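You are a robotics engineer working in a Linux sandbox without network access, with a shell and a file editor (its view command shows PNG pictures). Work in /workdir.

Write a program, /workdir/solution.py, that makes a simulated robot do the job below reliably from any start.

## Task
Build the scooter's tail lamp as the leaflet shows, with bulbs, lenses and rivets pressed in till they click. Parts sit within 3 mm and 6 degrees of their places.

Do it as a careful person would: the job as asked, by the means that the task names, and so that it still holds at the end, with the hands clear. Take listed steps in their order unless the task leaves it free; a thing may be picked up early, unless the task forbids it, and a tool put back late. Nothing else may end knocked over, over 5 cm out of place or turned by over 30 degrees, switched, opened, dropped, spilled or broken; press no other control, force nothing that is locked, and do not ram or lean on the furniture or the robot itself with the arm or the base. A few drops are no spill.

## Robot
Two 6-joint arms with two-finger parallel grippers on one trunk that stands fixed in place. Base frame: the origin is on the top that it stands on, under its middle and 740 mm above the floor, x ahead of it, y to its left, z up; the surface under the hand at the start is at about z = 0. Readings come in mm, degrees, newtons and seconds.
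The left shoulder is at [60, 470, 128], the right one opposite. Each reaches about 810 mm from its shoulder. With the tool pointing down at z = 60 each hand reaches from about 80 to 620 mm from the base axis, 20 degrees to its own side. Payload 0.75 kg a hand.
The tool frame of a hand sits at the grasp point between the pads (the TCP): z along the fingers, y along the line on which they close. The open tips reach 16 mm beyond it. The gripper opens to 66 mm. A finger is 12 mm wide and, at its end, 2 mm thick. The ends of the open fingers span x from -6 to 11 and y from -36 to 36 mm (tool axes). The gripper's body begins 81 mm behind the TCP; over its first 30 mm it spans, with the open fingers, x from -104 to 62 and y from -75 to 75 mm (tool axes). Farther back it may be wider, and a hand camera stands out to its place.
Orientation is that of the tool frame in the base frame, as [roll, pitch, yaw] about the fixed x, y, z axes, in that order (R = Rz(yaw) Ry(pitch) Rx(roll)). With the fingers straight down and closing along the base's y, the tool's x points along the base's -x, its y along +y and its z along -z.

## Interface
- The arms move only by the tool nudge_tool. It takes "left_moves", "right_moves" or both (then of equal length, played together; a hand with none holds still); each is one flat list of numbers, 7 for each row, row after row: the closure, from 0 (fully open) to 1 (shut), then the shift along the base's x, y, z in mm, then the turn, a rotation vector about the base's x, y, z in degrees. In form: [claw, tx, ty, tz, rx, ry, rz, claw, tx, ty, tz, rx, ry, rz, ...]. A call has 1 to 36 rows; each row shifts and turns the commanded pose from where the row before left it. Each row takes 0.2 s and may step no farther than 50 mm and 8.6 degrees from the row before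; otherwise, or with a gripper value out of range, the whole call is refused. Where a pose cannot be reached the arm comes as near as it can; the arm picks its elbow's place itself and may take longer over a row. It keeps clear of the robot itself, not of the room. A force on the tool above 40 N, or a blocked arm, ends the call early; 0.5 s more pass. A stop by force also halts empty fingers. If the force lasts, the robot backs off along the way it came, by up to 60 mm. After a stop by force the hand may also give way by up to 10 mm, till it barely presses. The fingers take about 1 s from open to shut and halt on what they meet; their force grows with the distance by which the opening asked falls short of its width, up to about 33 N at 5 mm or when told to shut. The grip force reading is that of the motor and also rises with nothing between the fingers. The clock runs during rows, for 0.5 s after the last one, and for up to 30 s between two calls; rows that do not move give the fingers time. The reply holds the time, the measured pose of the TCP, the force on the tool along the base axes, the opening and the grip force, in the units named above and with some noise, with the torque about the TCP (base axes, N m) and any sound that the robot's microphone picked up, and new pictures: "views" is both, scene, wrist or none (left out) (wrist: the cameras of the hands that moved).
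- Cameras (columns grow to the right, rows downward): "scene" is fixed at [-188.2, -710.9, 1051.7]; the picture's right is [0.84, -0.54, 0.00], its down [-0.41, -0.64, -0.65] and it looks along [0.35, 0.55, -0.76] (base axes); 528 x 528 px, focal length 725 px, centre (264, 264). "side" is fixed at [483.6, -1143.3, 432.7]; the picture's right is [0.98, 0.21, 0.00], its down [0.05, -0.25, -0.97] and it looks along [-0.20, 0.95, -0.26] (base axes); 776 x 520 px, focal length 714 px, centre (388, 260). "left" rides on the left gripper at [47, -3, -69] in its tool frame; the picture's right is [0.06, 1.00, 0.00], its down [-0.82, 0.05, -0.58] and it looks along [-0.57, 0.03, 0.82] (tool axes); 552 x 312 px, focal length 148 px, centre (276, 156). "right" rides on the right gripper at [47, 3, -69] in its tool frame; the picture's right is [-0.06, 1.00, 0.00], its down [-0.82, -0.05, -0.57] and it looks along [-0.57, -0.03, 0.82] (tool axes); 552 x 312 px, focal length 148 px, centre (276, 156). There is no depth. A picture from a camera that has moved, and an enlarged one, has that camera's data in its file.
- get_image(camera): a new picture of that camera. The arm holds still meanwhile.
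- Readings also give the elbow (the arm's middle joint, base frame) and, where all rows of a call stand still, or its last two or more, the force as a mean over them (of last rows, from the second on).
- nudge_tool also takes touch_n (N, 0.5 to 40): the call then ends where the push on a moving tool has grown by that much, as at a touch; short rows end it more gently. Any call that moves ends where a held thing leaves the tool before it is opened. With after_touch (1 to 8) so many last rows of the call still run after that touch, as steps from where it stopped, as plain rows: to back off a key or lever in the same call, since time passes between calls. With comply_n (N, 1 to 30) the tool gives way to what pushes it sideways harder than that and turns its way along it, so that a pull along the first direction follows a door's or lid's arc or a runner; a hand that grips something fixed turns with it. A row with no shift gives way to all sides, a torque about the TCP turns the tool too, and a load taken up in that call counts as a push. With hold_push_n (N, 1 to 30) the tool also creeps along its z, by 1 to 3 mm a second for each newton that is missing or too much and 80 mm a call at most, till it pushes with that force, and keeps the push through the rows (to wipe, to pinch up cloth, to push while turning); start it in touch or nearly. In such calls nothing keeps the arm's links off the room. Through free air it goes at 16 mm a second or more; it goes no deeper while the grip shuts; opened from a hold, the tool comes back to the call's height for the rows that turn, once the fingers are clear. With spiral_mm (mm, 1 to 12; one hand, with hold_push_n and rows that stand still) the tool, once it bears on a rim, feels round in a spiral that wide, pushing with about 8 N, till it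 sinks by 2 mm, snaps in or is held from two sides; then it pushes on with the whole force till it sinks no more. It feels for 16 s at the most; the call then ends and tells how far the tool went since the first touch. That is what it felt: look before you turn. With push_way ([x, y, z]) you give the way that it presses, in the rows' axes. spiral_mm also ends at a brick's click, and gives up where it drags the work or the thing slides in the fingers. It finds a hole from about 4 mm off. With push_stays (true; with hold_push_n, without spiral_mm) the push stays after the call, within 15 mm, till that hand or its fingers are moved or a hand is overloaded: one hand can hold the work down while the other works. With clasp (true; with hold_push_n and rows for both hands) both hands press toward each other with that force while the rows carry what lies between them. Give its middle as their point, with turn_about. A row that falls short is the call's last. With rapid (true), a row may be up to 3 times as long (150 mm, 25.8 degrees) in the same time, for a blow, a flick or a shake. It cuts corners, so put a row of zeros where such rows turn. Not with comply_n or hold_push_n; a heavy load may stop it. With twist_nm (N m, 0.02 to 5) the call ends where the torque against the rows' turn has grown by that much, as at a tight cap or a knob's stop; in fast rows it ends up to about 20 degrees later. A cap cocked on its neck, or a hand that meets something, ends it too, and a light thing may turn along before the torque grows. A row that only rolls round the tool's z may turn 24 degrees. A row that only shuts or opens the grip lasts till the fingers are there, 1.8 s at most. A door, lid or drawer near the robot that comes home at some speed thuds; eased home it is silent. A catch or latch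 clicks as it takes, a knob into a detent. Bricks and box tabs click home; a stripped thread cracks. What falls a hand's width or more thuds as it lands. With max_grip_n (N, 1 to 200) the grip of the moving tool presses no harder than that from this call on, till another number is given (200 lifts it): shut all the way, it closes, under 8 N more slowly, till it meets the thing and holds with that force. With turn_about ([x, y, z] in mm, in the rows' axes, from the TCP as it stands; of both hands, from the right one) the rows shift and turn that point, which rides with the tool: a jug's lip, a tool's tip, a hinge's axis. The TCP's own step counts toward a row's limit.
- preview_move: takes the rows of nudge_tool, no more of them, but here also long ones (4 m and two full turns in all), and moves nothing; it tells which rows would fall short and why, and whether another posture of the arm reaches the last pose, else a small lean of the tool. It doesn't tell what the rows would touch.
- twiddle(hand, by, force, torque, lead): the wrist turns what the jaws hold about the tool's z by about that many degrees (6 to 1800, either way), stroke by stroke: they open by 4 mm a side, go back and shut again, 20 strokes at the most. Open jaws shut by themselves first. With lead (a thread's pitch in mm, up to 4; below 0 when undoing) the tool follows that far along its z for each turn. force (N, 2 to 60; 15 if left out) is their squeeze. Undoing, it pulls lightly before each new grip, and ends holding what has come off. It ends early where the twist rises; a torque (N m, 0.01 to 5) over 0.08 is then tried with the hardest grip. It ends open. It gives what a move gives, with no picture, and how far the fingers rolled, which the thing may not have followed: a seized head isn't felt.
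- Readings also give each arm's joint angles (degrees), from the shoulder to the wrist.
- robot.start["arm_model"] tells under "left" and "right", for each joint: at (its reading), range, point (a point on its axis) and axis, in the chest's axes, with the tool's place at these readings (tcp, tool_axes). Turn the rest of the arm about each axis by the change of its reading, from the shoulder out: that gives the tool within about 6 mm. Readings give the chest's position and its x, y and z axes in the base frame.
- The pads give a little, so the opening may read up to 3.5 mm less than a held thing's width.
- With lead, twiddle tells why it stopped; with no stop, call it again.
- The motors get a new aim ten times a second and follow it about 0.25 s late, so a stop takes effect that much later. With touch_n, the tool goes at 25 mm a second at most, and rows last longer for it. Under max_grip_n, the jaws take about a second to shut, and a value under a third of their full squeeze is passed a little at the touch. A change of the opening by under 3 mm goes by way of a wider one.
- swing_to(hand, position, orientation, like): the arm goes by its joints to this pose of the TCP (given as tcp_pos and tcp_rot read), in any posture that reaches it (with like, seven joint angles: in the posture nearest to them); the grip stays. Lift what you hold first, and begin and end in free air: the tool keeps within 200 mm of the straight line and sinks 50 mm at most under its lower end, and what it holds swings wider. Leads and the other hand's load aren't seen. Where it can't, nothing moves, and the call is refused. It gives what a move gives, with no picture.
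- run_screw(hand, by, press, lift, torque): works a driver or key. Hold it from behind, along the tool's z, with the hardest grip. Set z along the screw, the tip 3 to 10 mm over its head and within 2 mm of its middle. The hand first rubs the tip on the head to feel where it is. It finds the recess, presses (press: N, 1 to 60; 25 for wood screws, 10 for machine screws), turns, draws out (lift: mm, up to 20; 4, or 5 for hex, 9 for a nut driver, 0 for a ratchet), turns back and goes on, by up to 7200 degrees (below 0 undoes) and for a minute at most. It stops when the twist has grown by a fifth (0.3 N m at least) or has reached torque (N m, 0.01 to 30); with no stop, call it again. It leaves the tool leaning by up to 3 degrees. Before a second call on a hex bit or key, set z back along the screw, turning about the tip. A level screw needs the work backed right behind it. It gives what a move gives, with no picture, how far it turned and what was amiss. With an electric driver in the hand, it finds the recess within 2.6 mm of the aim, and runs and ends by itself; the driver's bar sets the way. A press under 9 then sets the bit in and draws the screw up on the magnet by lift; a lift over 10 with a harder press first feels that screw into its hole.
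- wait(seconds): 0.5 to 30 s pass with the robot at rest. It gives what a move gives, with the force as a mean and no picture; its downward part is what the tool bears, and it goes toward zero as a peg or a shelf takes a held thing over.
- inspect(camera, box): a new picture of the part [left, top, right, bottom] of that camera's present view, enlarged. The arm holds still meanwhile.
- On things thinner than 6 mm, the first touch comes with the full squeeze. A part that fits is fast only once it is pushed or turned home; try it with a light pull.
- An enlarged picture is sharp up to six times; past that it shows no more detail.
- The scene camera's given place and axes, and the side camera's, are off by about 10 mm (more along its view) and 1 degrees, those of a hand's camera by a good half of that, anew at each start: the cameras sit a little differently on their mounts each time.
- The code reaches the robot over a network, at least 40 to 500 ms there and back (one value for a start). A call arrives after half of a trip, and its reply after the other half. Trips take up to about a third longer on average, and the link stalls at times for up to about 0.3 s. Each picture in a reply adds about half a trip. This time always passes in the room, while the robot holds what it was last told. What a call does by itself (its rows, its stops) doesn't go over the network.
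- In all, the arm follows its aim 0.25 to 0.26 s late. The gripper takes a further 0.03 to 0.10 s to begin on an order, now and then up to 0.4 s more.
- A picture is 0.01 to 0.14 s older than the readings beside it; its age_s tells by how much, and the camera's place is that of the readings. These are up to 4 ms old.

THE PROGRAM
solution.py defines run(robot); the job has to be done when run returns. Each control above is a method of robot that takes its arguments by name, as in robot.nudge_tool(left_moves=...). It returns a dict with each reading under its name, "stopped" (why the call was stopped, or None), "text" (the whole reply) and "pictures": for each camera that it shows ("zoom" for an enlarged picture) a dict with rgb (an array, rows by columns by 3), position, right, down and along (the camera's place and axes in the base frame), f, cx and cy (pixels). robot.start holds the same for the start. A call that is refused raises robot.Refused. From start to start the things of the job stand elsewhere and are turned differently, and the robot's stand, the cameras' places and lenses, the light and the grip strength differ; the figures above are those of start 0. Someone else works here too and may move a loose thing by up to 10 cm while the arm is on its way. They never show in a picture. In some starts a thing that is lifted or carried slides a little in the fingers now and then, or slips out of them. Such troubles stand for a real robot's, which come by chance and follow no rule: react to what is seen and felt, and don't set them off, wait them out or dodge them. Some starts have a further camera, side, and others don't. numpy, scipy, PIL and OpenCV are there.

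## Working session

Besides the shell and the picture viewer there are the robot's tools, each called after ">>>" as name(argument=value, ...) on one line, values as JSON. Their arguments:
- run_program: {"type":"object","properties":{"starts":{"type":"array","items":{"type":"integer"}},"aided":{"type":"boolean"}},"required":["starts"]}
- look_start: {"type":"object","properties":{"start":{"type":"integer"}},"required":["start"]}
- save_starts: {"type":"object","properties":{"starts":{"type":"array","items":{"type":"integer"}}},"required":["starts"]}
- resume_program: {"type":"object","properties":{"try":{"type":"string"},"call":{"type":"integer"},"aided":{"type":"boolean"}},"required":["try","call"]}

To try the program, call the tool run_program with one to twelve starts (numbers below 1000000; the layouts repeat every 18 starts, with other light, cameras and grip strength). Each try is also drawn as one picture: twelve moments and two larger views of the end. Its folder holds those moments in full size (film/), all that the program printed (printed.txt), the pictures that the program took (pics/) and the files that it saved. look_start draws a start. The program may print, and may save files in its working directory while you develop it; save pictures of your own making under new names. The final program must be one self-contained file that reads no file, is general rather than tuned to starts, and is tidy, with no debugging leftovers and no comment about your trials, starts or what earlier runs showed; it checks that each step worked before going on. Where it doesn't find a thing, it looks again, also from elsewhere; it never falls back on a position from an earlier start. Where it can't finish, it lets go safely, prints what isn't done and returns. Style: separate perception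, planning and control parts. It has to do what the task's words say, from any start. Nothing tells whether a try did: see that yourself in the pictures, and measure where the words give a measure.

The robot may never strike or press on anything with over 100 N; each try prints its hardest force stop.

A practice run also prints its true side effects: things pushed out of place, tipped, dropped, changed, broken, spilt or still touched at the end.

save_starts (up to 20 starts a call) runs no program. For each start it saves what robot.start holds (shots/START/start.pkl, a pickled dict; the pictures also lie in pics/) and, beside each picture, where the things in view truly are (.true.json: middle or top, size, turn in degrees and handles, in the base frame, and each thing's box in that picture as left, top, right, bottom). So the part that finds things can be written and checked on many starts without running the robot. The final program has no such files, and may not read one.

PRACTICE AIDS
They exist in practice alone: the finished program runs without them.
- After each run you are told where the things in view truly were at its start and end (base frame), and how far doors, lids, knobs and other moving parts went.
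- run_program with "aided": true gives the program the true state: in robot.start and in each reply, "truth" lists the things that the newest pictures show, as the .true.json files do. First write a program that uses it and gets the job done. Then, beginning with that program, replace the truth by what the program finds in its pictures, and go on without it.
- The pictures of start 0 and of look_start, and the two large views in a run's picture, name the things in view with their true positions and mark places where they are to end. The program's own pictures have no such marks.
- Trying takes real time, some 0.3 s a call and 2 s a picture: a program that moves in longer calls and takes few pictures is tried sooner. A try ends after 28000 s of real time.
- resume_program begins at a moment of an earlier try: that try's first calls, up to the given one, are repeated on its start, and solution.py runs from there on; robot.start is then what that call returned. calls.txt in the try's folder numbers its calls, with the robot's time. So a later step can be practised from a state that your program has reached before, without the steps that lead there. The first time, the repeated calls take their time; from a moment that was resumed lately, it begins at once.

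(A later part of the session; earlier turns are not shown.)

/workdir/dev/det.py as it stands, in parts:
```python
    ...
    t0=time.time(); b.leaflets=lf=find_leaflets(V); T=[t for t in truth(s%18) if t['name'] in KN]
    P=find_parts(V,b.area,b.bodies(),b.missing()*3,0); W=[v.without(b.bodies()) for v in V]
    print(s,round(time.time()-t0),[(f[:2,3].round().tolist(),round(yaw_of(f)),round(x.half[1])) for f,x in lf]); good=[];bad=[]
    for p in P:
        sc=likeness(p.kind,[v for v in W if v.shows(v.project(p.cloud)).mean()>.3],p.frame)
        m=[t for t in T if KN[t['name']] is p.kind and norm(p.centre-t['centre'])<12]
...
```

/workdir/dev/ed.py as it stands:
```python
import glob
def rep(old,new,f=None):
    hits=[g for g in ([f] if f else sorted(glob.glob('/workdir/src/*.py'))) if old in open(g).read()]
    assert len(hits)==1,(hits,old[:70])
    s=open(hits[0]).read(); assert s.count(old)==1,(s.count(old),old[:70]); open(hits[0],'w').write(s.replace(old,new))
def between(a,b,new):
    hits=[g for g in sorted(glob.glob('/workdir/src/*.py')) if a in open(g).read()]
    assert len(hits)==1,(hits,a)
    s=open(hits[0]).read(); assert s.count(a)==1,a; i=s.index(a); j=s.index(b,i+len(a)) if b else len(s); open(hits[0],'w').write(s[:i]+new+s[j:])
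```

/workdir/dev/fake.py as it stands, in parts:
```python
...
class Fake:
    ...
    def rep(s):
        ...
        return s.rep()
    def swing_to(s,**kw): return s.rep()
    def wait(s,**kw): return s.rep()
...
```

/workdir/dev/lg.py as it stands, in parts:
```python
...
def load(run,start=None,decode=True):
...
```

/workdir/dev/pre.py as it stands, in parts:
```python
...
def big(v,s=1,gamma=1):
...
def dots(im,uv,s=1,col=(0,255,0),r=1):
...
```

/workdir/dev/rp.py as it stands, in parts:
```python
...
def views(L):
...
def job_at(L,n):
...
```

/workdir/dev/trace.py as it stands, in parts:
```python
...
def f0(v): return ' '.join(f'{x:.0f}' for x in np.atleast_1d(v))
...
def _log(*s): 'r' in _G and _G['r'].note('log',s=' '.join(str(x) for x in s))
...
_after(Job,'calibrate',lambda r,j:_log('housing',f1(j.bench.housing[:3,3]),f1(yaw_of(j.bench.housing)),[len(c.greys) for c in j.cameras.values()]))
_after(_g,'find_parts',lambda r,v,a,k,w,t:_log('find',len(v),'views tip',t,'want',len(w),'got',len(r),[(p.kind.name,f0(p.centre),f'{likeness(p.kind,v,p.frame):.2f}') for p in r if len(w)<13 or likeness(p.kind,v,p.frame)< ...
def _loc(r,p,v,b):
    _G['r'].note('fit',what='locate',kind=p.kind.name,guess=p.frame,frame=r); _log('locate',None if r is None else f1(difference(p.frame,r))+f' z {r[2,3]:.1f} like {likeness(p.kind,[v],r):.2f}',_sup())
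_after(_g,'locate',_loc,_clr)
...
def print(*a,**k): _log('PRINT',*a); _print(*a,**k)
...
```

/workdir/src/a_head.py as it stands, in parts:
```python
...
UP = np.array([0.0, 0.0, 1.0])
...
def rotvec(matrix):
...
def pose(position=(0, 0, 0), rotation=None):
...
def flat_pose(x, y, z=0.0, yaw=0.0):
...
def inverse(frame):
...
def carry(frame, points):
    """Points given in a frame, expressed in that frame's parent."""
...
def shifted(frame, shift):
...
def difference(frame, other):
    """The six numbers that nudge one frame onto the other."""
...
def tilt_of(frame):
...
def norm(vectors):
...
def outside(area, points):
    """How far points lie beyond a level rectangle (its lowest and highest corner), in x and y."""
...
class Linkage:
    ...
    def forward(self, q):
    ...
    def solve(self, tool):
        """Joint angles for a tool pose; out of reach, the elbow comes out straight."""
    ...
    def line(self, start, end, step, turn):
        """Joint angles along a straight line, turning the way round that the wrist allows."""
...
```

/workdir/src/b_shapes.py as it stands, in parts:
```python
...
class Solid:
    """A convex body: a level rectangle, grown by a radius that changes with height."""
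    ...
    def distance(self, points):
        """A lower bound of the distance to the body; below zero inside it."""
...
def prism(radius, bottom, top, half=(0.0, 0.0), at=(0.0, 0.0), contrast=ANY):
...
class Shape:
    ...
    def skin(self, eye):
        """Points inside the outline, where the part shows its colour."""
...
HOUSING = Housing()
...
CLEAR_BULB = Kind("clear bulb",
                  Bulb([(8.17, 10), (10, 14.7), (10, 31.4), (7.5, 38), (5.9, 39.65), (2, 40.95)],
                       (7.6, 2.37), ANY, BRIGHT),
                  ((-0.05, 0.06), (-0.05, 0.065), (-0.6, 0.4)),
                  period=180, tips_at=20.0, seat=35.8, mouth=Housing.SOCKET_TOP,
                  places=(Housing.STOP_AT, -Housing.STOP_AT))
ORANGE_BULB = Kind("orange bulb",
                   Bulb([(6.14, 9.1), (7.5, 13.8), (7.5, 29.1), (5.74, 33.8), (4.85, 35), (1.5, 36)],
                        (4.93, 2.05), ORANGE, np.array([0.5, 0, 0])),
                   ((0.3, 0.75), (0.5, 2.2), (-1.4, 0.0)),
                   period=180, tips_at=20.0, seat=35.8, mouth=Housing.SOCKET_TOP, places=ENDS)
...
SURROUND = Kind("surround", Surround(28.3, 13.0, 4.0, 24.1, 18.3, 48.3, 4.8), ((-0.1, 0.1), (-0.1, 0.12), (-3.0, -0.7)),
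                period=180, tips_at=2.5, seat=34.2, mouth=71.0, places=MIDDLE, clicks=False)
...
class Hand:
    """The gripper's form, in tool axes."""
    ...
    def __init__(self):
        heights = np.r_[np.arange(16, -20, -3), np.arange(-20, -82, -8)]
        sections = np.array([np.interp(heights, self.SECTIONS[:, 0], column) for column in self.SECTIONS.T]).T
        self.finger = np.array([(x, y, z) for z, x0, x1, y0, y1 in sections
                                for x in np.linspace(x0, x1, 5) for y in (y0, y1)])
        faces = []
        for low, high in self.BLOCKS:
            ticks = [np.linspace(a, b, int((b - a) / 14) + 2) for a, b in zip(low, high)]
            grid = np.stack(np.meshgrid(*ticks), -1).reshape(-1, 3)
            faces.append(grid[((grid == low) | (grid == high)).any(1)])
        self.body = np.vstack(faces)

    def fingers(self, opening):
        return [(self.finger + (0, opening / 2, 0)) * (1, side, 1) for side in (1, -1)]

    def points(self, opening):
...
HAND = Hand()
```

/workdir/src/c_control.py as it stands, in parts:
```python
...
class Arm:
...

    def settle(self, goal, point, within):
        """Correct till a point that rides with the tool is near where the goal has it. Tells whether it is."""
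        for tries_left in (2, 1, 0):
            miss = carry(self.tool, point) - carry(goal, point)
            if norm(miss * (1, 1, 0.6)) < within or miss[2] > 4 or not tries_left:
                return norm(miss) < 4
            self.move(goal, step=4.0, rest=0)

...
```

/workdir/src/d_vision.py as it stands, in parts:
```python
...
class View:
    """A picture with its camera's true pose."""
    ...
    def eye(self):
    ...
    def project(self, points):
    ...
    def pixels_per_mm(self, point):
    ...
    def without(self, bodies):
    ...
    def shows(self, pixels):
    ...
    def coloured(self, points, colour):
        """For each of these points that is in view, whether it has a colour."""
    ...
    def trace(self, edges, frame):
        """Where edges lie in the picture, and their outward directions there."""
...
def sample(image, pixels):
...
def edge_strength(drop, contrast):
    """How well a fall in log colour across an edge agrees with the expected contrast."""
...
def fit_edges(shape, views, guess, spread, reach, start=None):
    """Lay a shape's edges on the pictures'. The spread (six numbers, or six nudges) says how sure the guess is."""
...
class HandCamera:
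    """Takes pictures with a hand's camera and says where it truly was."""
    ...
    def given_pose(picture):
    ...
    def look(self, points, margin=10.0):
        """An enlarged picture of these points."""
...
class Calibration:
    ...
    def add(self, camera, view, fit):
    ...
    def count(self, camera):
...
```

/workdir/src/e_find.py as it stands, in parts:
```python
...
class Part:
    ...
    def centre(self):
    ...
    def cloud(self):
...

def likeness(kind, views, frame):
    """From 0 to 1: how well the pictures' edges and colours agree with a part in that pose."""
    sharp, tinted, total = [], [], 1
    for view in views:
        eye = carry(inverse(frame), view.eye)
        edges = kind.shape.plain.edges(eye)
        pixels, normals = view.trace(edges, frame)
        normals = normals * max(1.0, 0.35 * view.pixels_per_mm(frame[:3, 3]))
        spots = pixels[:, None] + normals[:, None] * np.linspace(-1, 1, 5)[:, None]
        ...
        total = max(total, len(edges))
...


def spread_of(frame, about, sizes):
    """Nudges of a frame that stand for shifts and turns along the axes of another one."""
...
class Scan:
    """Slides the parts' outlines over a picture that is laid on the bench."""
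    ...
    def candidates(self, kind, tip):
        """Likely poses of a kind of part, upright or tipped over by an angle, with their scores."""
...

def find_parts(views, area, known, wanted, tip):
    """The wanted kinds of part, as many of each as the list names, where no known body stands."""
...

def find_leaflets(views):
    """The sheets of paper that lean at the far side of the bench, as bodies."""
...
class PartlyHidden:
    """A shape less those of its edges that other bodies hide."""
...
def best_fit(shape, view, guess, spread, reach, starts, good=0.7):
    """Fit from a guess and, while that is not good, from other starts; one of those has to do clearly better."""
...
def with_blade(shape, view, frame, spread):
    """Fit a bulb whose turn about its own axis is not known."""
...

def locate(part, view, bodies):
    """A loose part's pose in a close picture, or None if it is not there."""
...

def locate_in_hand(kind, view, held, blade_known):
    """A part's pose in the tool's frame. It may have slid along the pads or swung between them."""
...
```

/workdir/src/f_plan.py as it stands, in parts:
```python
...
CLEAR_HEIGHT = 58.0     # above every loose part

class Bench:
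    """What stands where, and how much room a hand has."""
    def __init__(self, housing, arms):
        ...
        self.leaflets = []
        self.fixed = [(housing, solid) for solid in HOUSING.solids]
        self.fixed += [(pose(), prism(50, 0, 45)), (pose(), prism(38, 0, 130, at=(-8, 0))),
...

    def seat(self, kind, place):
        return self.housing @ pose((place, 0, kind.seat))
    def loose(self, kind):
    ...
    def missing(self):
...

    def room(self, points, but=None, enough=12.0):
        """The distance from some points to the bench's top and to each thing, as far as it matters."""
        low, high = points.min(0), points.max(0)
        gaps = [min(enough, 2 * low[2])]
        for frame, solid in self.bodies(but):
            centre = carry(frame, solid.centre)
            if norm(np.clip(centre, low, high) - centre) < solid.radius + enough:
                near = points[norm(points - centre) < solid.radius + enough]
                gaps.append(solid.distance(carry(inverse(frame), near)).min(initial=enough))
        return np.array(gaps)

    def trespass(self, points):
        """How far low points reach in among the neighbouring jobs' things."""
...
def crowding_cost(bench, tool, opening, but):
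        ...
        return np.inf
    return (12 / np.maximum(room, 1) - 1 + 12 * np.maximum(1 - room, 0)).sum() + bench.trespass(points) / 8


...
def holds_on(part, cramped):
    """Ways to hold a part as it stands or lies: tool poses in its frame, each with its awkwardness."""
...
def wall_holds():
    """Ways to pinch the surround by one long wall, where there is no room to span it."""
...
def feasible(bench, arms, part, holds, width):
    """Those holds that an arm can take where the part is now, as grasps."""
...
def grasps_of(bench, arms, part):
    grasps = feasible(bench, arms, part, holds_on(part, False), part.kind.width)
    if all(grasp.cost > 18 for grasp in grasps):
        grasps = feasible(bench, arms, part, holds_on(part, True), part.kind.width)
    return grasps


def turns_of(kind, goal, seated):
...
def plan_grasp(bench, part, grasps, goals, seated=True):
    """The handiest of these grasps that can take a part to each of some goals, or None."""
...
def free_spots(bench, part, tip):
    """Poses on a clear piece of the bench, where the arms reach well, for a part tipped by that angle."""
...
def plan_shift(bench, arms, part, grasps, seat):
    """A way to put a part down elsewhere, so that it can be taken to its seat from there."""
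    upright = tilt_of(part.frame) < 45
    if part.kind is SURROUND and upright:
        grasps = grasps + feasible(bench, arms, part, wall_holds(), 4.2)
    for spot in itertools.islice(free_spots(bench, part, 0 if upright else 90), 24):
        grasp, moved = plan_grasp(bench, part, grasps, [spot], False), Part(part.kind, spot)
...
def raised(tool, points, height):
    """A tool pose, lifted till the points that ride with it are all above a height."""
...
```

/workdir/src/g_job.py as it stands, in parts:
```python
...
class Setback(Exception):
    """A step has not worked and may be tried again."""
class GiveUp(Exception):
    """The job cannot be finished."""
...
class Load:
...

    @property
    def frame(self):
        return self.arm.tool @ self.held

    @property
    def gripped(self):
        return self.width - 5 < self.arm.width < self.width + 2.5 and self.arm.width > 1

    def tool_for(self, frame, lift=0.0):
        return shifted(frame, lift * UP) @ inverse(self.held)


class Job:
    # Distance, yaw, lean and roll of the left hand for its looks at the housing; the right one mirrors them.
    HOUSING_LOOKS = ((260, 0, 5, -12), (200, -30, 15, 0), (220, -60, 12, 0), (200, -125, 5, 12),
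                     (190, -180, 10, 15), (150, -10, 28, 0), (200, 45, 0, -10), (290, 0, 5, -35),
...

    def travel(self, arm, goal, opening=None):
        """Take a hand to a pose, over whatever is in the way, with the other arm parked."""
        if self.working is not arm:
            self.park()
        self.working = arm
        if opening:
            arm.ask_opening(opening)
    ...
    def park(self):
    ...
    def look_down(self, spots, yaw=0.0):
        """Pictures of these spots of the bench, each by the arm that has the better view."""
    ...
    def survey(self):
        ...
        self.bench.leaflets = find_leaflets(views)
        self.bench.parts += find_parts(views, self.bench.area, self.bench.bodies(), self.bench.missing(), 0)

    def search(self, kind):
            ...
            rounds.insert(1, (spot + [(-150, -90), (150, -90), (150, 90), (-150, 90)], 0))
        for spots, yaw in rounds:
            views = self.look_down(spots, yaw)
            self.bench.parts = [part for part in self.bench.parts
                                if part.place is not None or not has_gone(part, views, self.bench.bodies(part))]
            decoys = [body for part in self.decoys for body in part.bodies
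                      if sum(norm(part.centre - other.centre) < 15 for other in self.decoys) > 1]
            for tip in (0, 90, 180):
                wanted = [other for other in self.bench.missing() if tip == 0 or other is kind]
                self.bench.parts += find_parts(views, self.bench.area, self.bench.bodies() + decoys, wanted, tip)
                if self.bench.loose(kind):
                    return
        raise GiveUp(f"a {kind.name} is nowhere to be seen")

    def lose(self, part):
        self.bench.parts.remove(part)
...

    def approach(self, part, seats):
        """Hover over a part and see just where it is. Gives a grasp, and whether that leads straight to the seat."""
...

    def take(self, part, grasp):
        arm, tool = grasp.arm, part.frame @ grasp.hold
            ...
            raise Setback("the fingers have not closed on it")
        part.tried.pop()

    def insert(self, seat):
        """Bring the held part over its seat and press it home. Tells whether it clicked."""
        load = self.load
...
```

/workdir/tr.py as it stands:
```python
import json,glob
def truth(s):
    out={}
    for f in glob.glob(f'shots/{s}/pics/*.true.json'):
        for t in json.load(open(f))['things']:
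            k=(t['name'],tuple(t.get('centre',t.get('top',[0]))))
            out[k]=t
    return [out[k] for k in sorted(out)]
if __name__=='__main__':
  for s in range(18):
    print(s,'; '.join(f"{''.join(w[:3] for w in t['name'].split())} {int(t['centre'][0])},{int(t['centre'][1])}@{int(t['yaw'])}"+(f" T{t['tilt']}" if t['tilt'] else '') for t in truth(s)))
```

```bash
cd /workdir && cat > dev/pv.py <<'E'
from rp import *
import re
L=load(sys.argv[1],None,False); last=None; tails=set()
for e in L:
    if e.get('tag')=='prev':
        t=e['kw']['tool']; p=carry(t,Hand.PAD).round().astype(int); tx=e['kw']['text']; m=re.findall(r'short by ([\d.]+)',tx)
        a=Rotation.from_matrix(t[:3,:3]@np.diag([-1.,1,-1])).as_euler('ZYX',degrees=True).round().astype(int)
        key=(tuple(p.tolist()),int(-a[1]),int(a[2]))
        if key!=last: print('\n',key,end=' '); last=key
        print(f"{a[0]}:{'/'.join(x[:-2] for x in m) or 'ok'}{'' if not m or 'body' in tx else '!'}",end=' '); tails.add(re.sub(r'[\d.-]+','#',tx)[-170:])
print(); print('\n'.join(tails))
E
./py dev/pv.py 16
```

```text
 ((65, -334, 27), 0, 0) 0:72 
 ((265, -234, 27), 0, 0) 0:ok 
 ((65, -334, 27), 0, 0) -45:71 0:72 45:41 90:ok 135:70 180:83! 
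 ((65, -334, 27), 20, 0) -45:71 0:74 45:54 90:30 135:72 180:73 
 ((65, -334, 27), 40, 0) -45:72 0:74 45:99 135:93 180:73 
 ((65, -334, 27), 60, 0) -45:75 0:75 135:35 180:73 
 ((65, -334, 27), -20, 0) -45:73 0:73 45:16 90:ok 135:69 180:94! 
 ((65, -334, 27), -40, 0) -45:100 0:74 45:ok 90:ok 135:70 180:106! 
 ((60, -350, 27), 0, 0) 0:72 90:45 
 ((60, -325, 27), 0, 0) 0:70 90:ok 
 ((60, -315, 27), 0, 0) 0:47 90:ok 
 ((60, -305, 27), 0, 0) 0:25 90:ok 
 ((60, -290, 27), 0, 0) 0:ok 90:ok 
 ((145, -385, 27), 0, 0) 0:68 90:65 
 ((163, -367, 27), 0, 0) 0:67 90:50 
 ((170, -360, 27), 0, 0) 0:41 90:19 
 ((177, -353, 27), 0, 0) 0:16 90:ok 
 ((187, -343, 27), 0, 0) 0:ok 90:ok 
 ((180, -470, 27), 0, 0) 0:46 90:67 
 ((205, -470, 27), 0, 0) 0:ok 90:62 
 ((215, -470, 27), 0, 0) 0:ok 90:40 
 ((225, -470, 27), 0, 0) 0:ok 90:19 
 ((240, -470, 27), 0, 0) 0:ok 90:ok 
 ((52, -76, 22), 0, 0) 0:16 45:24 90:ok 135:130 
 ((75, -62, 22), 0, 0) 0:ok 45:13 90:ok 135:72 
 ((60, -50, 22), 0, 0) 0:23 45:57 90:37 135:110 
 ((70, 0, 22), 0, 0) 0:11 45:35 90:71 135:50 
 ((90, 0, 22), 0, 0) 0:ok 45:ok 90:26 135:10 
 ((110, 0, 22), 0, 0) 0:ok 45:ok 90:ok 135:ok 
 ((0, -80, 22), 0, 0) 0:89 45:6 90:89 135:37 
 ((0, -110, 22), 0, 0) 0:ok 45:ok 90:89 135:11 
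right hand would fall short: row #, # (row #: the arm would meet the robot's body; short by # mm and # degrees; another posture of the arm reaches the last pose)
right hand would fall short: row #, # (row #: the arm would meet the robot's body; short by # mm and # degrees; no clear posture reaches the last pose from here)
right hand would fall short: row # (row #: the arm would meet the robot's body; short by # mm and # degrees; no clear posture reaches the last pose from here)
every row is in reach
right hand would fall short: row #, # (row #: joint # at its end (# is at the shoulder); short by # mm and # degrees; no clear posture reaches the last pose from here)
et the robot's body; short by # mm and # degrees; no clear posture reaches the last pose from here; it does with the tool turned by [#, #, #] degrees about the base axes)
```

```bash
cd /workdir && cat > /tmp/v.py <<'E'
from rp import *
ims=[]
def ring(v,im,s,c,r,z,off,col=(0,255,0)):
    a=np.linspace(0,2*np.pi,60); dots(im,v.project(np.c_[c[0]+r*np.cos(a),c[1]+r*np.sin(a),a*0+z])-off,s,col)
for n,cam in((15,'scene'),(0,'side')):
    st=pickle.load(open(f'shots/{n}/start.pkl','rb')); p=st['pictures'][cam]; v=View(p,HandCamera.given_pose(p)); c=np.array([60,-470,70.]); u=v.project(c); r=int(150*v.pixels_per_mm(c)); s=500/(2*r)
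    im=cv2.getRectSubPix(v.rgb,(2*r,2*r),tuple(map(float,u))); im=cv2.resize((255*(im[...,::-1]/255.)**.5).astype(np.uint8),(500,500),interpolation=cv2.INTER_CUBIC)
    for rr,z in((108,0),(72,75),(50,160)): ring(v,im,s,c,rr,z,u-r+.5)
    ims.append(im)
L=load(15,51); V=[v for v in views(L) if 20<v.n<175]; V=[v for v in V if v.shows(v.project(np.array([[60,-400,40.]])))[0]]; print([v.n for v in V]); b=[]
for v in (V[0],V[-1]):
    im=big(v,1,.5)
    for rr,z in((108,0),(72,75),(50,160)): ring(v,im,1,c,rr,z,0)
    b.append(cv2.resize(im,(500,283)))
cv2.imwrite('v/a.png',np.vstack([np.hstack(ims),np.hstack(b)]))
E
./py /tmp/v.py
```

```text
[54]
```

View /workdir/v/a.png

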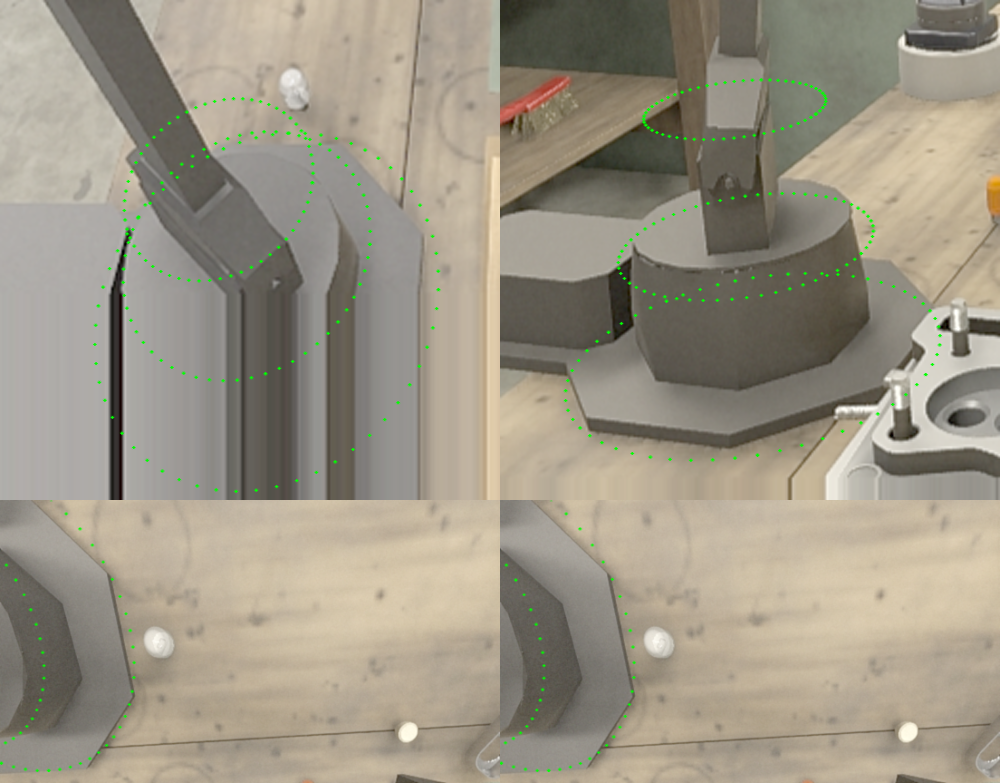

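```bash
cd /workdir && cat > /tmp/v.py <<'E'
from rp import *
L=load(15,42); V=views(L); j=job_at(L,0); ims=[]
fr=flat_pose(196,-89,-2); K=ORANGE_BULB
for v in V[20:33]:
    u=v.project(np.array([[196,-89,20.]]))
    if v.shows(u)[0] and v.eye[2]>250:
        w=v.without(j.bench.fixed); sc=Scan(w,j.bench.area); print(v.n,v.eye,[(round(s,2),f[:2,3].round()) for s,f in sc.candidates(K,0)])
        f=fit_edges(K.shape.plain,[w],fr,(3,3,2,.01,.01,.01),3.); eye=carry(inverse(f.frame),v.eye); sk=v.project(carry(f.frame,K.shape.skin(eye)))
        lg=sample(v.logs,sk[None])[0]; print(f.frame[:3,3],f.support,likeness(K,[w],f.frame),np.percentile(np.c_[lg[:,0]-lg[:,1],lg[:,1]-lg[:,2],lg.mean(1)],[10,50,90],axis=0).T.round(3).tolist())
W=[v.without(j.bench.fixed+j.bench.leaflets) for v in V[20:33]]
C=sorted((c for w in W for c in Scan(w,j.bench.area).candidates(K,0)),key=lambda c:-c[0]); print([(round(float(s),2),f[:2,3].round().tolist()) for s,f in C[:25]])
E
./py /tmp/v.py
```

```text
52 [ 228.33 -259.46  330.5 ] [(np.float32(0.98), array([198., -91.])), (np.float32(0.39), array([ 301., -167.])), (np.float32(1.0), array([ 303., -163.])), (np.float32(1.0), array([ 302., -163.])), (np.float32(1.0), array([ 303., -162.]))]
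[197.58 -87.73  -3.34] 0.9722222222222222 0.9846165592057837 [[0.442, 0.54, 0.634], [0.437, 0.832, 1.398], [-0.874, -0.703, -0.217]]
58 [226.78 -16.7  331.31] [(np.float32(0.5), array([170., 139.])), (np.float32(0.63), array([157., 167.])), (np.float32(0.59), array([176., 171.])), (np.float32(0.54), array([169., 153.])), (np.float32(1.0), array([193., -91.])), (np.float32(1.0), array([194., -92.])), (np.float32(1.0), array([194., -91.])), (np.float32(0.3), array([177., 138.])), (np.float32(0.62), array([178., 173.])), (np.float32(0.59), array([183., 149.])), (np.float32(1.0), array([ 300., -164.])), (np.float32(1.0), array([ 301., -164.])), (np.float32(1.0), array([ 301., -163.]))]
[195.65 -89.62  -3.46] 0.9024390243902439 0.986267735591022 [[0.426, 0.544, 0.594], [0.327, 1.16, 1.477], [-0.752, -0.555, -0.17]]
[(1.0, [302.0, -161.0]), (1.0, [303.0, -163.0]), (1.0, [302.0, -163.0]), (1.0, [303.0, -162.0]), (1.0, [193.0, -91.0]), (1.0, [194.0, -92.0]), (1.0, [194.0, -91.0]), (1.0, [300.0, -164.0]), (1.0, [301.0, -164.0]), (1.0, [301.0, -163.0]), (0.98, [198.0, -91.0]), (0.77, [486.0, 204.0]), (0.74, [494.0, 230.0]), (0.74, [171.0, 179.0]), (0.74, [494.0, 237.0]), (0.73, [485.0, 202.0]), (0.73, [483.0, 211.0]), (0.72, [499.0, 197.0]), (0.71, [493.0, 219.0]), (0.7, [171.0, 168.0]), (0.7, [499.0, 205.0]), (0.7, [494.0, 212.0]), (0.7, [498.0, 215.0]), (0.69, [173.0, 180.0]), (0.69, [507.0, 196.0])]
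```

```bash
cd /workdir && cat >> /tmp/v.py <<'E'
print([(p.kind.name,p.centre.round().tolist()) for p in j.bench.parts if 'bulb' in p.kind.name])
fr=C[4][1]; seeing=[v for v in W if v.shows(v.project(Part(K,fr).cloud)).mean()>.3]; print([v.n for v in seeing])
f=fit_edges(K.shape.plain,seeing,fr,(3,3,2,.01,.01,.01),3.); print(f.frame[:3,3],f.support,likeness(K,seeing,f.frame),[likeness(K,[v],f.frame) for v in seeing])
E
./py /tmp/v.py | tail -3
```

```text
[('clear bulb', [140.0, -111.0, 17.0]), ('clear bulb', [193.0, -330.0, 20.0]), ('orange bulb', [302.0, -163.0, 18.0])]
[52, 54, 58]
[194.39 -91.72   2.26] 0.2604166666666667 0.2980616752643384 [np.float64(0.0654133615171304), np.float64(0.25468200376319766), np.float64(0.5308224392555109)]
```

```bash
cd /workdir && cat > /tmp/e.py <<'E'
from ed import *
between("def likeness(","def spread_of(",'''def likeness(kind, views, frames):
    """From 0 to 1: how well the pictures' edges and colours agree with a part in these poses, one for each."""
    sharp, tinted, total = [], [], 1
    for view, frame in zip(views, frames):
        eye = carry(inverse(frame), view.eye)
        edges = kind.shape.plain.edges(eye)
        pixels, normals = view.trace(edges, frame)
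        normals = normals * max(1.0, 0.35 * view.pixels_per_mm(frame[:3, 3]))
        spots = pixels[:, None] + normals[:, None] * np.linspace(-1, 1, 5)[:, None]
        drops = (sample(view.logs, spots - way[:, None]) - sample(view.logs, spots + way[:, None])
                 for way in (normals, normals[:, ::-1] * (1, -1)))
        across, along = (edge_strength(drop, edges.contrast[:, None]) for drop in drops)
        sharp += list(np.clip((across - 2 * abs(along)).max(1) / 0.08, 0, 1)[view.shows(pixels)])
        tinted += list(view.coloured(carry(frame, kind.shape.skin(eye)), kind.colour))
        total = max(total, len(edges))
    if len(sharp) < 0.35 * total or not tinted:
        return 0.0
    return np.mean(sharp) * min(1.0, np.mean(tinted) / 0.8) * min(1.0, 0.5 + 0.6 * len(sharp) / total)


''')
between("def find_parts(","def find_leaflets(",'''class Sighting:
    """A part's likely pose, fitted in each of the distant pictures that show its place."""

    def __init__(self, part, views, least_shown=0.3):
        self.kind = part.kind
        self.views = [view for view in views if view.shows(view.project(part.cloud)).mean() > least_shown]
        turn = 5 if part.kind.oblong or part.lying else 0.01
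        spread = spread_of(part.frame, pose(part.centre), (3, 3, 2, 0.01, 0.01, turn))
        self.fits = [fit_edges(part.kind.shape.plain, [view], part.frame, spread, 4.0) for view in self.views]

    def score(self, hidden_by=()):
        return likeness(self.kind, [view.without(hidden_by) for view in self.views], [fit.frame for fit in self.fits])

    def part(self):
        return Part(self.kind, max(self.fits, key=lambda fit: fit.support * fit.shown).frame)


def find_parts(views, area, known, wanted, tips=(0,)):
    """The wanted kinds of part, as many of each as the list names, where no known body stands."""
    views = [view.without(known) for view in views]
    scans, ranking = [Scan(view, area) for view in views], []
    for kind, tip in itertools.product(dict.fromkeys(wanted), tips):
        spots = []
        for _, frame in sorted((c for scan in scans for c in scan.candidates(kind, tip)), key=lambda c: -c[0]):
            if len(spots) < 14 and all(norm(frame[:3, 3] - spot) > 8 for spot in spots):
                spots.append(frame[:3, 3])
                sighting = Sighting(Part(kind, frame), views)
                trust = (0.6 if outside(area, frame[:3, 3]).any() else 1.0) * (0.9 if tip else 1.0)
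                if trust * sighting.score() > 0.4:
                    ranking.append((trust * sighting.score() * kind.shape.size.prod() ** 0.1, sighting))
    parts = []
    for _, sighting in sorted(ranking, key=lambda entry: -entry[0]):
        if (sum(part.kind is sighting.kind for part in parts) < wanted.count(sighting.kind)
                and sighting.score([body for part in parts for body in part.bodies]) > 0.4):
            parts.append(sighting.part())
    return parts


def has_gone(part, views, others):
    """Whether pictures that show a part's place show it empty."""
    sighting = Sighting(part, [view.without(others) for view in views], 0.9)
    return bool(sighting.views) and sighting.score() < 0.25


''')
rep('''    @property
    def bodies(self):
        return [(self.frame''','''    @property
    def foot(self):
        return self.cloud[:, 2].min()

    @property
    def top(self):
        return self.cloud[:, 2].max()

    @property
    def lying(self):
        return 45 < tilt_of(self.frame) < 135

    @property
    def bodies(self):
        return [(self.frame''')
between("def locate(part","def locate_in_hand(",'''def locate(part, view, bodies, level):
    """A loose part's pose in a close picture, or None if it is not there. The level is that of the bench's top."""
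    kind, frame = part.kind, part.frame
    shape = PartlyHidden(kind.shape.plain, frame, bodies)
    tilt, turn = 6 if part.lying or part.foot > 20 else 0.01, 5 if part.lying or kind.oblong else 0.01
    shifts = [(0, 0, 8), (6, 0, 0), (-6, 0, 0), (0, 6, 0), (0, -6, 0)]
    spread = spread_of(frame, pose(part.centre), (5, 5, 4, tilt, tilt, turn))
    fit = best_fit(shape, view, frame, spread, 5.0, [shifted(frame, shift) for shift in shifts])
    seen = Part(kind, fit.frame)
    if seen.foot < level + 5:
        sight = seen.centre - view.eye
        spread = spread_of(frame, pose(part.centre), (3, 3, 0.5, tilt, tilt, turn))
        standing = fit_edges(shape, [view], shifted(fit.frame, sight * (level - seen.foot) / sight[2]), spread, 2.0)
        fit = standing if standing.support > fit.support - 0.03 else fit
    if fit.support < 0.5 or fit.shown < 0.3 or likeness(kind, [view], [fit.frame]) < 0.15:
        return None
    if kind.shape.plain is not kind.shape:
        fit = with_blade(kind.shape, view, fit.frame, spread)
    return fit.frame


''')
between("        self.fixed = [(housing, solid)","    def seat(",'''        self.levels = [housing[2, 3]]       # where the bench's top has been seen
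        self.robot = [(pose(), solid) for solid in (prism(50, 0, 45), prism(38, 0, 130, at=(-8, 0)),
                                                    prism(30, 0, 600, at=(-40, 0)))]
        self.robot += [(flat_pose(*arm.links.shoulder[:2]), solid) for arm in arms
                       for solid in (prism(108, 0, 12), Solid([(84, 0), (68, 78)]), prism(50, 0, 165))]
        self.fixed = self.robot + [(housing, solid) for solid in HOUSING.solids]

    @property
    def level(self):
        return np.median(self.levels)

''')
between("    def room(self","    def trespass(",'''    def room(self, points, but=None, enough=12.0):
        """The distance from some points to the bench's top and to each thing, as far as it matters."""
        floor = min(self.level, but.foot) if but else self.level
        return np.r_[min(enough, 2 * (points[:, 2].min() - floor)), gaps_to(self.bodies(but), points, enough)]

    def nearness_to_robot(self, points):
        """From 0, if the points are well away from the robot's own body, to 1."""
        return 1 - gaps_to(self.robot, points, 50.0).min(initial=50.0) / 50

''')
rep('''class Bench:''','''def gaps_to(bodies, points, enough):
    """The distance from some points to each body that may be nearer than enough."""
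    low, high, gaps = points.min(0), points.max(0), []
    for frame, solid in bodies:
        centre = carry(frame, solid.centre)
        if norm(np.clip(centre, low, high) - centre) < solid.radius + enough:
            near = points[norm(points - centre) < solid.radius + enough]
            gaps.append(solid.distance(carry(inverse(frame), near)).min(initial=enough))
    return np.array(gaps)


class Bench:''')
rep("""    return (12 / np.maximum(room, 1) - 1 + 12 * np.maximum(1 - room, 0)).sum() + bench.trespass(points) / 8
""","""    return ((12 / np.maximum(room, 1) - 1 + 12 * np.maximum(1 - room, 0)).sum() + bench.trespass(points) / 8
            + 10 * bench.nearness_to_robot(carry(tool, HAND.span)))
""")
rep("""        self.body = np.vstack(faces)
""","""        self.body = np.vstack(faces)
        # What the robot keeps away from its own body: the gripper's whole width, down to the tips.
        self.span = np.array([(x, y, z) for x in (-25, 25) for y in (-70, -35, 0, 35, 70) for z in (-100, -45, 10)])
""")
rep('''    def settle(self''','''    def reaches(self, goal):
        """Whether the robot, which keeps clear of itself, would let the tool down to a pose."""
        path = self.links.line(self.tool, shifted(goal, 130 * UP), 150.0, 30.0) + [self.links.solve(goal)]
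        aims = [self.command] + [self.links.forward(q - self.offsets) for q in path]
        rows = [np.r_[0.0, (b - a)[:3, 3], rotvec(b[:3, :3] @ a[:3, :3].T)] for a, b in zip(aims, aims[1:])]
        try:
            reply = self.robot.preview_move(**{self.side + "_moves": np.ravel(rows).tolist()})
        except self.robot.Refused:
            return False
        return "fall short" not in reply["text"]

    def settle(self''')
between("    def approach(","    def take(",'''    def choose_grasp(self, part, seats):
        """A grasp, and whether it leads straight to the first seat. It serves the other seats too if it can."""
        grasps = grasps_of(self.bench, self.arms, part)
        while True:
            direct = plan_grasp(self.bench, part, grasps, seats) or plan_grasp(self.bench, part, grasps, seats[:1])
            grasp = direct or plan_shift(self.bench, self.arms, part, grasps, seats[0])
            if not grasp:
                self.lose(part)
                self.decoys.append(part)
                raise Setback("there is no way to take it")
            self.use(grasp.arm)
            tool = part.frame @ grasp.hold
            if not self.bench.nearness_to_robot(carry(tool, HAND.span)) or grasp.arm.reaches(tool):
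                return grasp, direct is not None
            grasps = [other for other in grasps
                      if other.arm is not grasp.arm or norm(difference(other.hold, grasp.hold)[3:]) > 12]

    def approach(self, part, seats):
        """Hover over a part and see just where it is. Gives what choose_grasp gives."""
        view = None
        for looks_left in (3, 2, 1, 0):
            looker = self.working
            grasp, direct = self.choose_grasp(part, seats)
            top = 120.0 if self.bench.trespass(part.cloud) else max(CLEAR_HEIGHT, part.top + 18)
            hover = raised(part.frame @ grasp.hold, HAND.points(grasp.opening), top)
            step = difference(view.tool, hover) if view and looker is grasp.arm else np.full(6, np.inf)
            if norm(step[:3]) < 25 and norm(step[3:]) < 35:
                break
            self.travel(grasp.arm, hover, max(grasp.opening, 45))
            if looks_left:
                view = self.cameras[grasp.arm].look(part.cloud, 11)
                frame = locate(part, view, self.bench.bodies(part), self.bench.level)
                if frame is None:
                    self.lose(part)
                    self.decoys.append(part)
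                    raise Setback("it is not where it was")
                part.frame = frame
        return grasp, direct

''')
rep('''    def travel(self, arm, goal, opening=None):
        """Take a hand to a pose, over whatever is in the way, with the other arm parked."""
        if self.working is not arm:
            self.park()
        self.working = arm
''','''    def use(self, arm):
        """One arm at a time is out over the bench."""
        if self.working is not arm:
            self.park()
        self.working = arm

    def travel(self, arm, goal, opening=None):
        """Take a hand to a pose, over whatever is in the way."""
        self.use(arm)
''')
rep("""        part.tried.pop()
""","""        part.tried.pop()
        if part.foot < 6:
            self.bench.levels.append(part.foot)
""")
rep("""    if all(grasp.cost > 18 for grasp in grasps):
        grasps = feasible(bench, arms, part, holds_on(part, True), part.kind.width)
""","""    if all(grasp.cost > 18 for grasp in grasps):
        grasps = feasible(bench, arms, part, holds_on(part, True), part.kind.width)
    if not grasps and part.kind is SURROUND and tilt_of(part.frame) < 45:
        grasps = feasible(bench, arms, part, wall_holds(), 4.2)
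""")
rep("""    upright = tilt_of(part.frame) < 45
    if part.kind is SURROUND and upright:
        grasps = grasps + feasible(bench, arms, part, wall_holds(), 4.2)
    for spot in itertools.islice(free_spots(bench, part, 0 if upright else 90), 24):""","""    for spot in itertools.islice(free_spots(bench, part, 0 if tilt_of(part.frame) < 45 else 90), 24):""")
rep("self.bench.missing(), 0)","self.bench.missing())")
between("        for spots, yaw in rounds:","    def lose(",'''        for spots, yaw in rounds:
            views = self.look_down(spots, yaw)
            self.bench.parts = [part for part in self.bench.parts
                                if part.place is not None or not has_gone(part, views, self.bench.bodies(part))]
            decoys = [body for part in self.decoys for body in part.bodies
                      if not yaw and sum(norm(part.centre - other.centre) < 15 for other in self.decoys) > 1]
            self.bench.parts += find_parts(views, self.bench.area, self.bench.bodies() + decoys,
                                           self.bench.missing(), (0, 90, 180))
            if self.bench.loose(kind):
                return
        raise GiveUp(f"no {kind.name} is to be seen")

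''')
import re
for f in('src/f_plan.py','src/g_job.py'):
    s=open(f).read(); s=re.sub(r'\b(part|other)\.cloud\[:, 2\]\.min\(\)',r'\1.foot',s); s=re.sub(r'\b(part|other)\.cloud\[:, 2\]\.max\(\)',r'\1.top',s); open(f,'w').write(s)
T="/workdir/dev/trace.py"
rep("lambda r,v,a,k,w,t:_log('find',len(v),'views tip',t,'want',len(w),'got',len(r),[(p.kind.name,f0(p.centre),f'{likeness(p.kind,v,p.frame):.2f}') for p in r if len(w)<13 or likeness(p.kind,v,p.frame)<.6])",
    "lambda r,v,a,k,w,t=0:_log('find',len(v),'views want',len(w),'got',len(r),[(p.kind.name,f0(p.centre),f0(tilt_of(p.frame)),f'{s:.2f}') for p in r for s in [Sighting(p,v).score(k)] if len(w)<13 or s<.6])",T)
rep("def _loc(r,p,v,b):","def _loc(r,p,v,b,l):",T); rep("likeness(p.kind,[v],r)","likeness(p.kind,[v],[r])",T)
rep("b.missing()*3,0)","b.missing()*3)","/workdir/dev/det.py"); rep("likeness(p.kind,[v for v in W if v.shows(v.project(p.cloud)).mean()>.3],p.frame)","Sighting(p,W).score()","/workdir/dev/det.py")
rep("    def swing_to(","    def preview_move(s,**kw): json.dumps(kw); return s.rep()\n    def swing_to(","/workdir/dev/fake.py")
E
./py /tmp/e.py && ./build && (./py dev/det.py 15:42 14:45 15:39 15:40 & (DRY=1 ./py dev/dry.py 15 10 | tr -d "',"; ./py dev/det.py 15:38 15:41 15:51); wait)
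```

```text
The tail lamp is built.
15 [l10:5.0 l10:4.7 r10:4.9 r0:9.3 r10:16.7 r10:7.8 r10:7.8 l20:4.2 l30:4.7 l20:4.1 r10:7.7 l20:7.4 r10:8.3 cpu 22]
The tail lamp is built.
10 [l10:5.2 l10:4.8 l20:6.9 r10:8.1 r10:8.5 r10:8.0 r20:15.6 r10:3.6 l10:4.6 l10:3.6 r10:7.6 r10:7.3 l20:7.8 cpu 25]
42 45 [([535.0, -462.0], 0, 34), ([538.0, -42.0], 2, 215)]
   rel 0.92, sus 0.88, lor 0.99, clb 0.99, orl 0.86, orl 0.79, rir 1.00, rir 0.95, ror 0.82, clb 0.81, orb 0.86, ror 0.88, orb 0.97
   FALSE [] MISSED []
45 44 [([533.0, -460.0], 0, 25), ([512.0, -43.0], 2, 216)]
   sus 0.90, rel 0.89, orl 0.91, orl 0.85, clb 1.00, clb 1.00, orb 1.00, orb 0.94, ror 0.85, lor 0.78, ror 0.84, rir 0.89, rir 0.89
   FALSE [] MISSED []
39 45 [([535.0, -462.0], 0, 28), ([531.0, -14.0], -6, 182)]
   rel 0.92, sus 0.91, clb 0.99, orl 0.83, lor 0.87, ror 0.91, ror 0.86, orl 0.77, orb 0.96, orb 0.95, rir 0.95, rir 0.95, clb 0.80
   FALSE ['long reflector 0.47 [ 535. -216.    9.]'] MISSED []
40 71 [([534.0, -433.0], -1, 50), ([533.0, -12.0], 1, 213)]
   sus 0.87, lor 0.91, clb 1.00, ror 0.95, clb 0.97, rel 0.72, orl 0.74, ror 0.84, orb 0.94, orb 0.91, rir 0.92, rir 0.88, orl 0.64
   FALSE [] MISSED []
38 48 [([539.0, -460.0], 0, 26), ([517.0, -60.0], 1, 215)]
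   orl 0.98, sus 0.90, rel 0.84, lor 0.93, orl 0.85, ror 0.97, clb 1.00, orb 0.99, ror 0.88, orb 0.99, rir 0.99, clb 0.91, rir 0.87
   FALSE [] MISSED []
41 66 [([549.0, -436.0], 0, 60), ([547.0, 4.0], -3, 219)]
   rel 0.87, sus 0.89, orl 0.90, lor 0.87, orl 0.80, orb 1.00, orb 0.99, clb 0.94, rir 0.95, rir 0.94, clb 0.83, ror 0.78, ror 0.95
   FALSE ['clear bulb 0.99 [202. -60.  21.]'] MISSED []
51 55 [([542.0, -463.0], 0, 33), ([542.0, -95.0], -1, 214)]
   rel 0.89, orl 0.90, sus 0.82, orl 0.88, clb 1.00, clb 0.97, lor 0.85, orb 0.95, ror 0.83, ror 0.82, orb 0.93, rir 0.92, rir 0.92
   FALSE [] MISSED []
```

```bash
cd /workdir && cat > /tmp/v.py <<'E'
from rp import *
L=load(15,41); V=views(L)[20:33]; ims=[]
p=Part(CLEAR_BULB,flat_pose(202,-60)); s=Sighting(p,V)
for v,f in zip(s.views,s.fits):
    u=v.project(p.centre); im=cv2.resize(cv2.getRectSubPix(v.rgb,(120,120),tuple(map(float,u)))[...,::-1],None,fx=3,fy=3,interpolation=cv2.INTER_CUBIC).copy()
    dots(im,v.trace(CLEAR_BULB.shape.plain.edges(carry(inverse(f.frame),v.eye)),f.frame)[0]-u+59.5,3); ims.append(im); print(f.support)
cv2.imwrite('v/a.png',np.hstack(ims))
E
./py /tmp/v.py
```

```text
0.72
```

View /workdir/v/a.png

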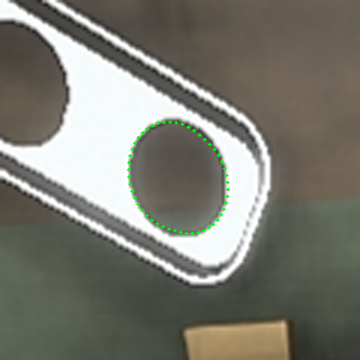

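```bash
cd /workdir && cat > /tmp/e.py <<'E'
from ed import *
rep("kind.shape.size.prod() ** 0.1,","kind.shape.size.prod() ** 0.17,")
between("    parts = []\n    for _, sighting in sorted(ranking","def has_gone(",'''    parts, bodies = [], []
    for _, sighting in sorted(ranking, key=lambda entry: -entry[0]):
        if sighting.score(bodies) > 0.4:
            needed = sum(part.kind is sighting.kind for part in parts) < wanted.count(sighting.kind)
            if needed:
                parts.append(sighting.part())
            if needed or sighting.score() > 0.65:
                bodies += sighting.part().bodies
    return parts


''')
E
./py /tmp/e.py && ./build && ./py dev/det.py 15:41
```

```text
41 60 [([549.0, -436.0], 0, 60), ([547.0, 4.0], -3, 219)]
   rel 0.87, sus 0.89, orl 0.90, orl 0.80, lor 0.87, clb 0.94, orb 1.00, orb 0.99, ror 0.78, ror 0.95, clb 0.83, rir 0.95, rir 0.94
   FALSE [] MISSED []
```

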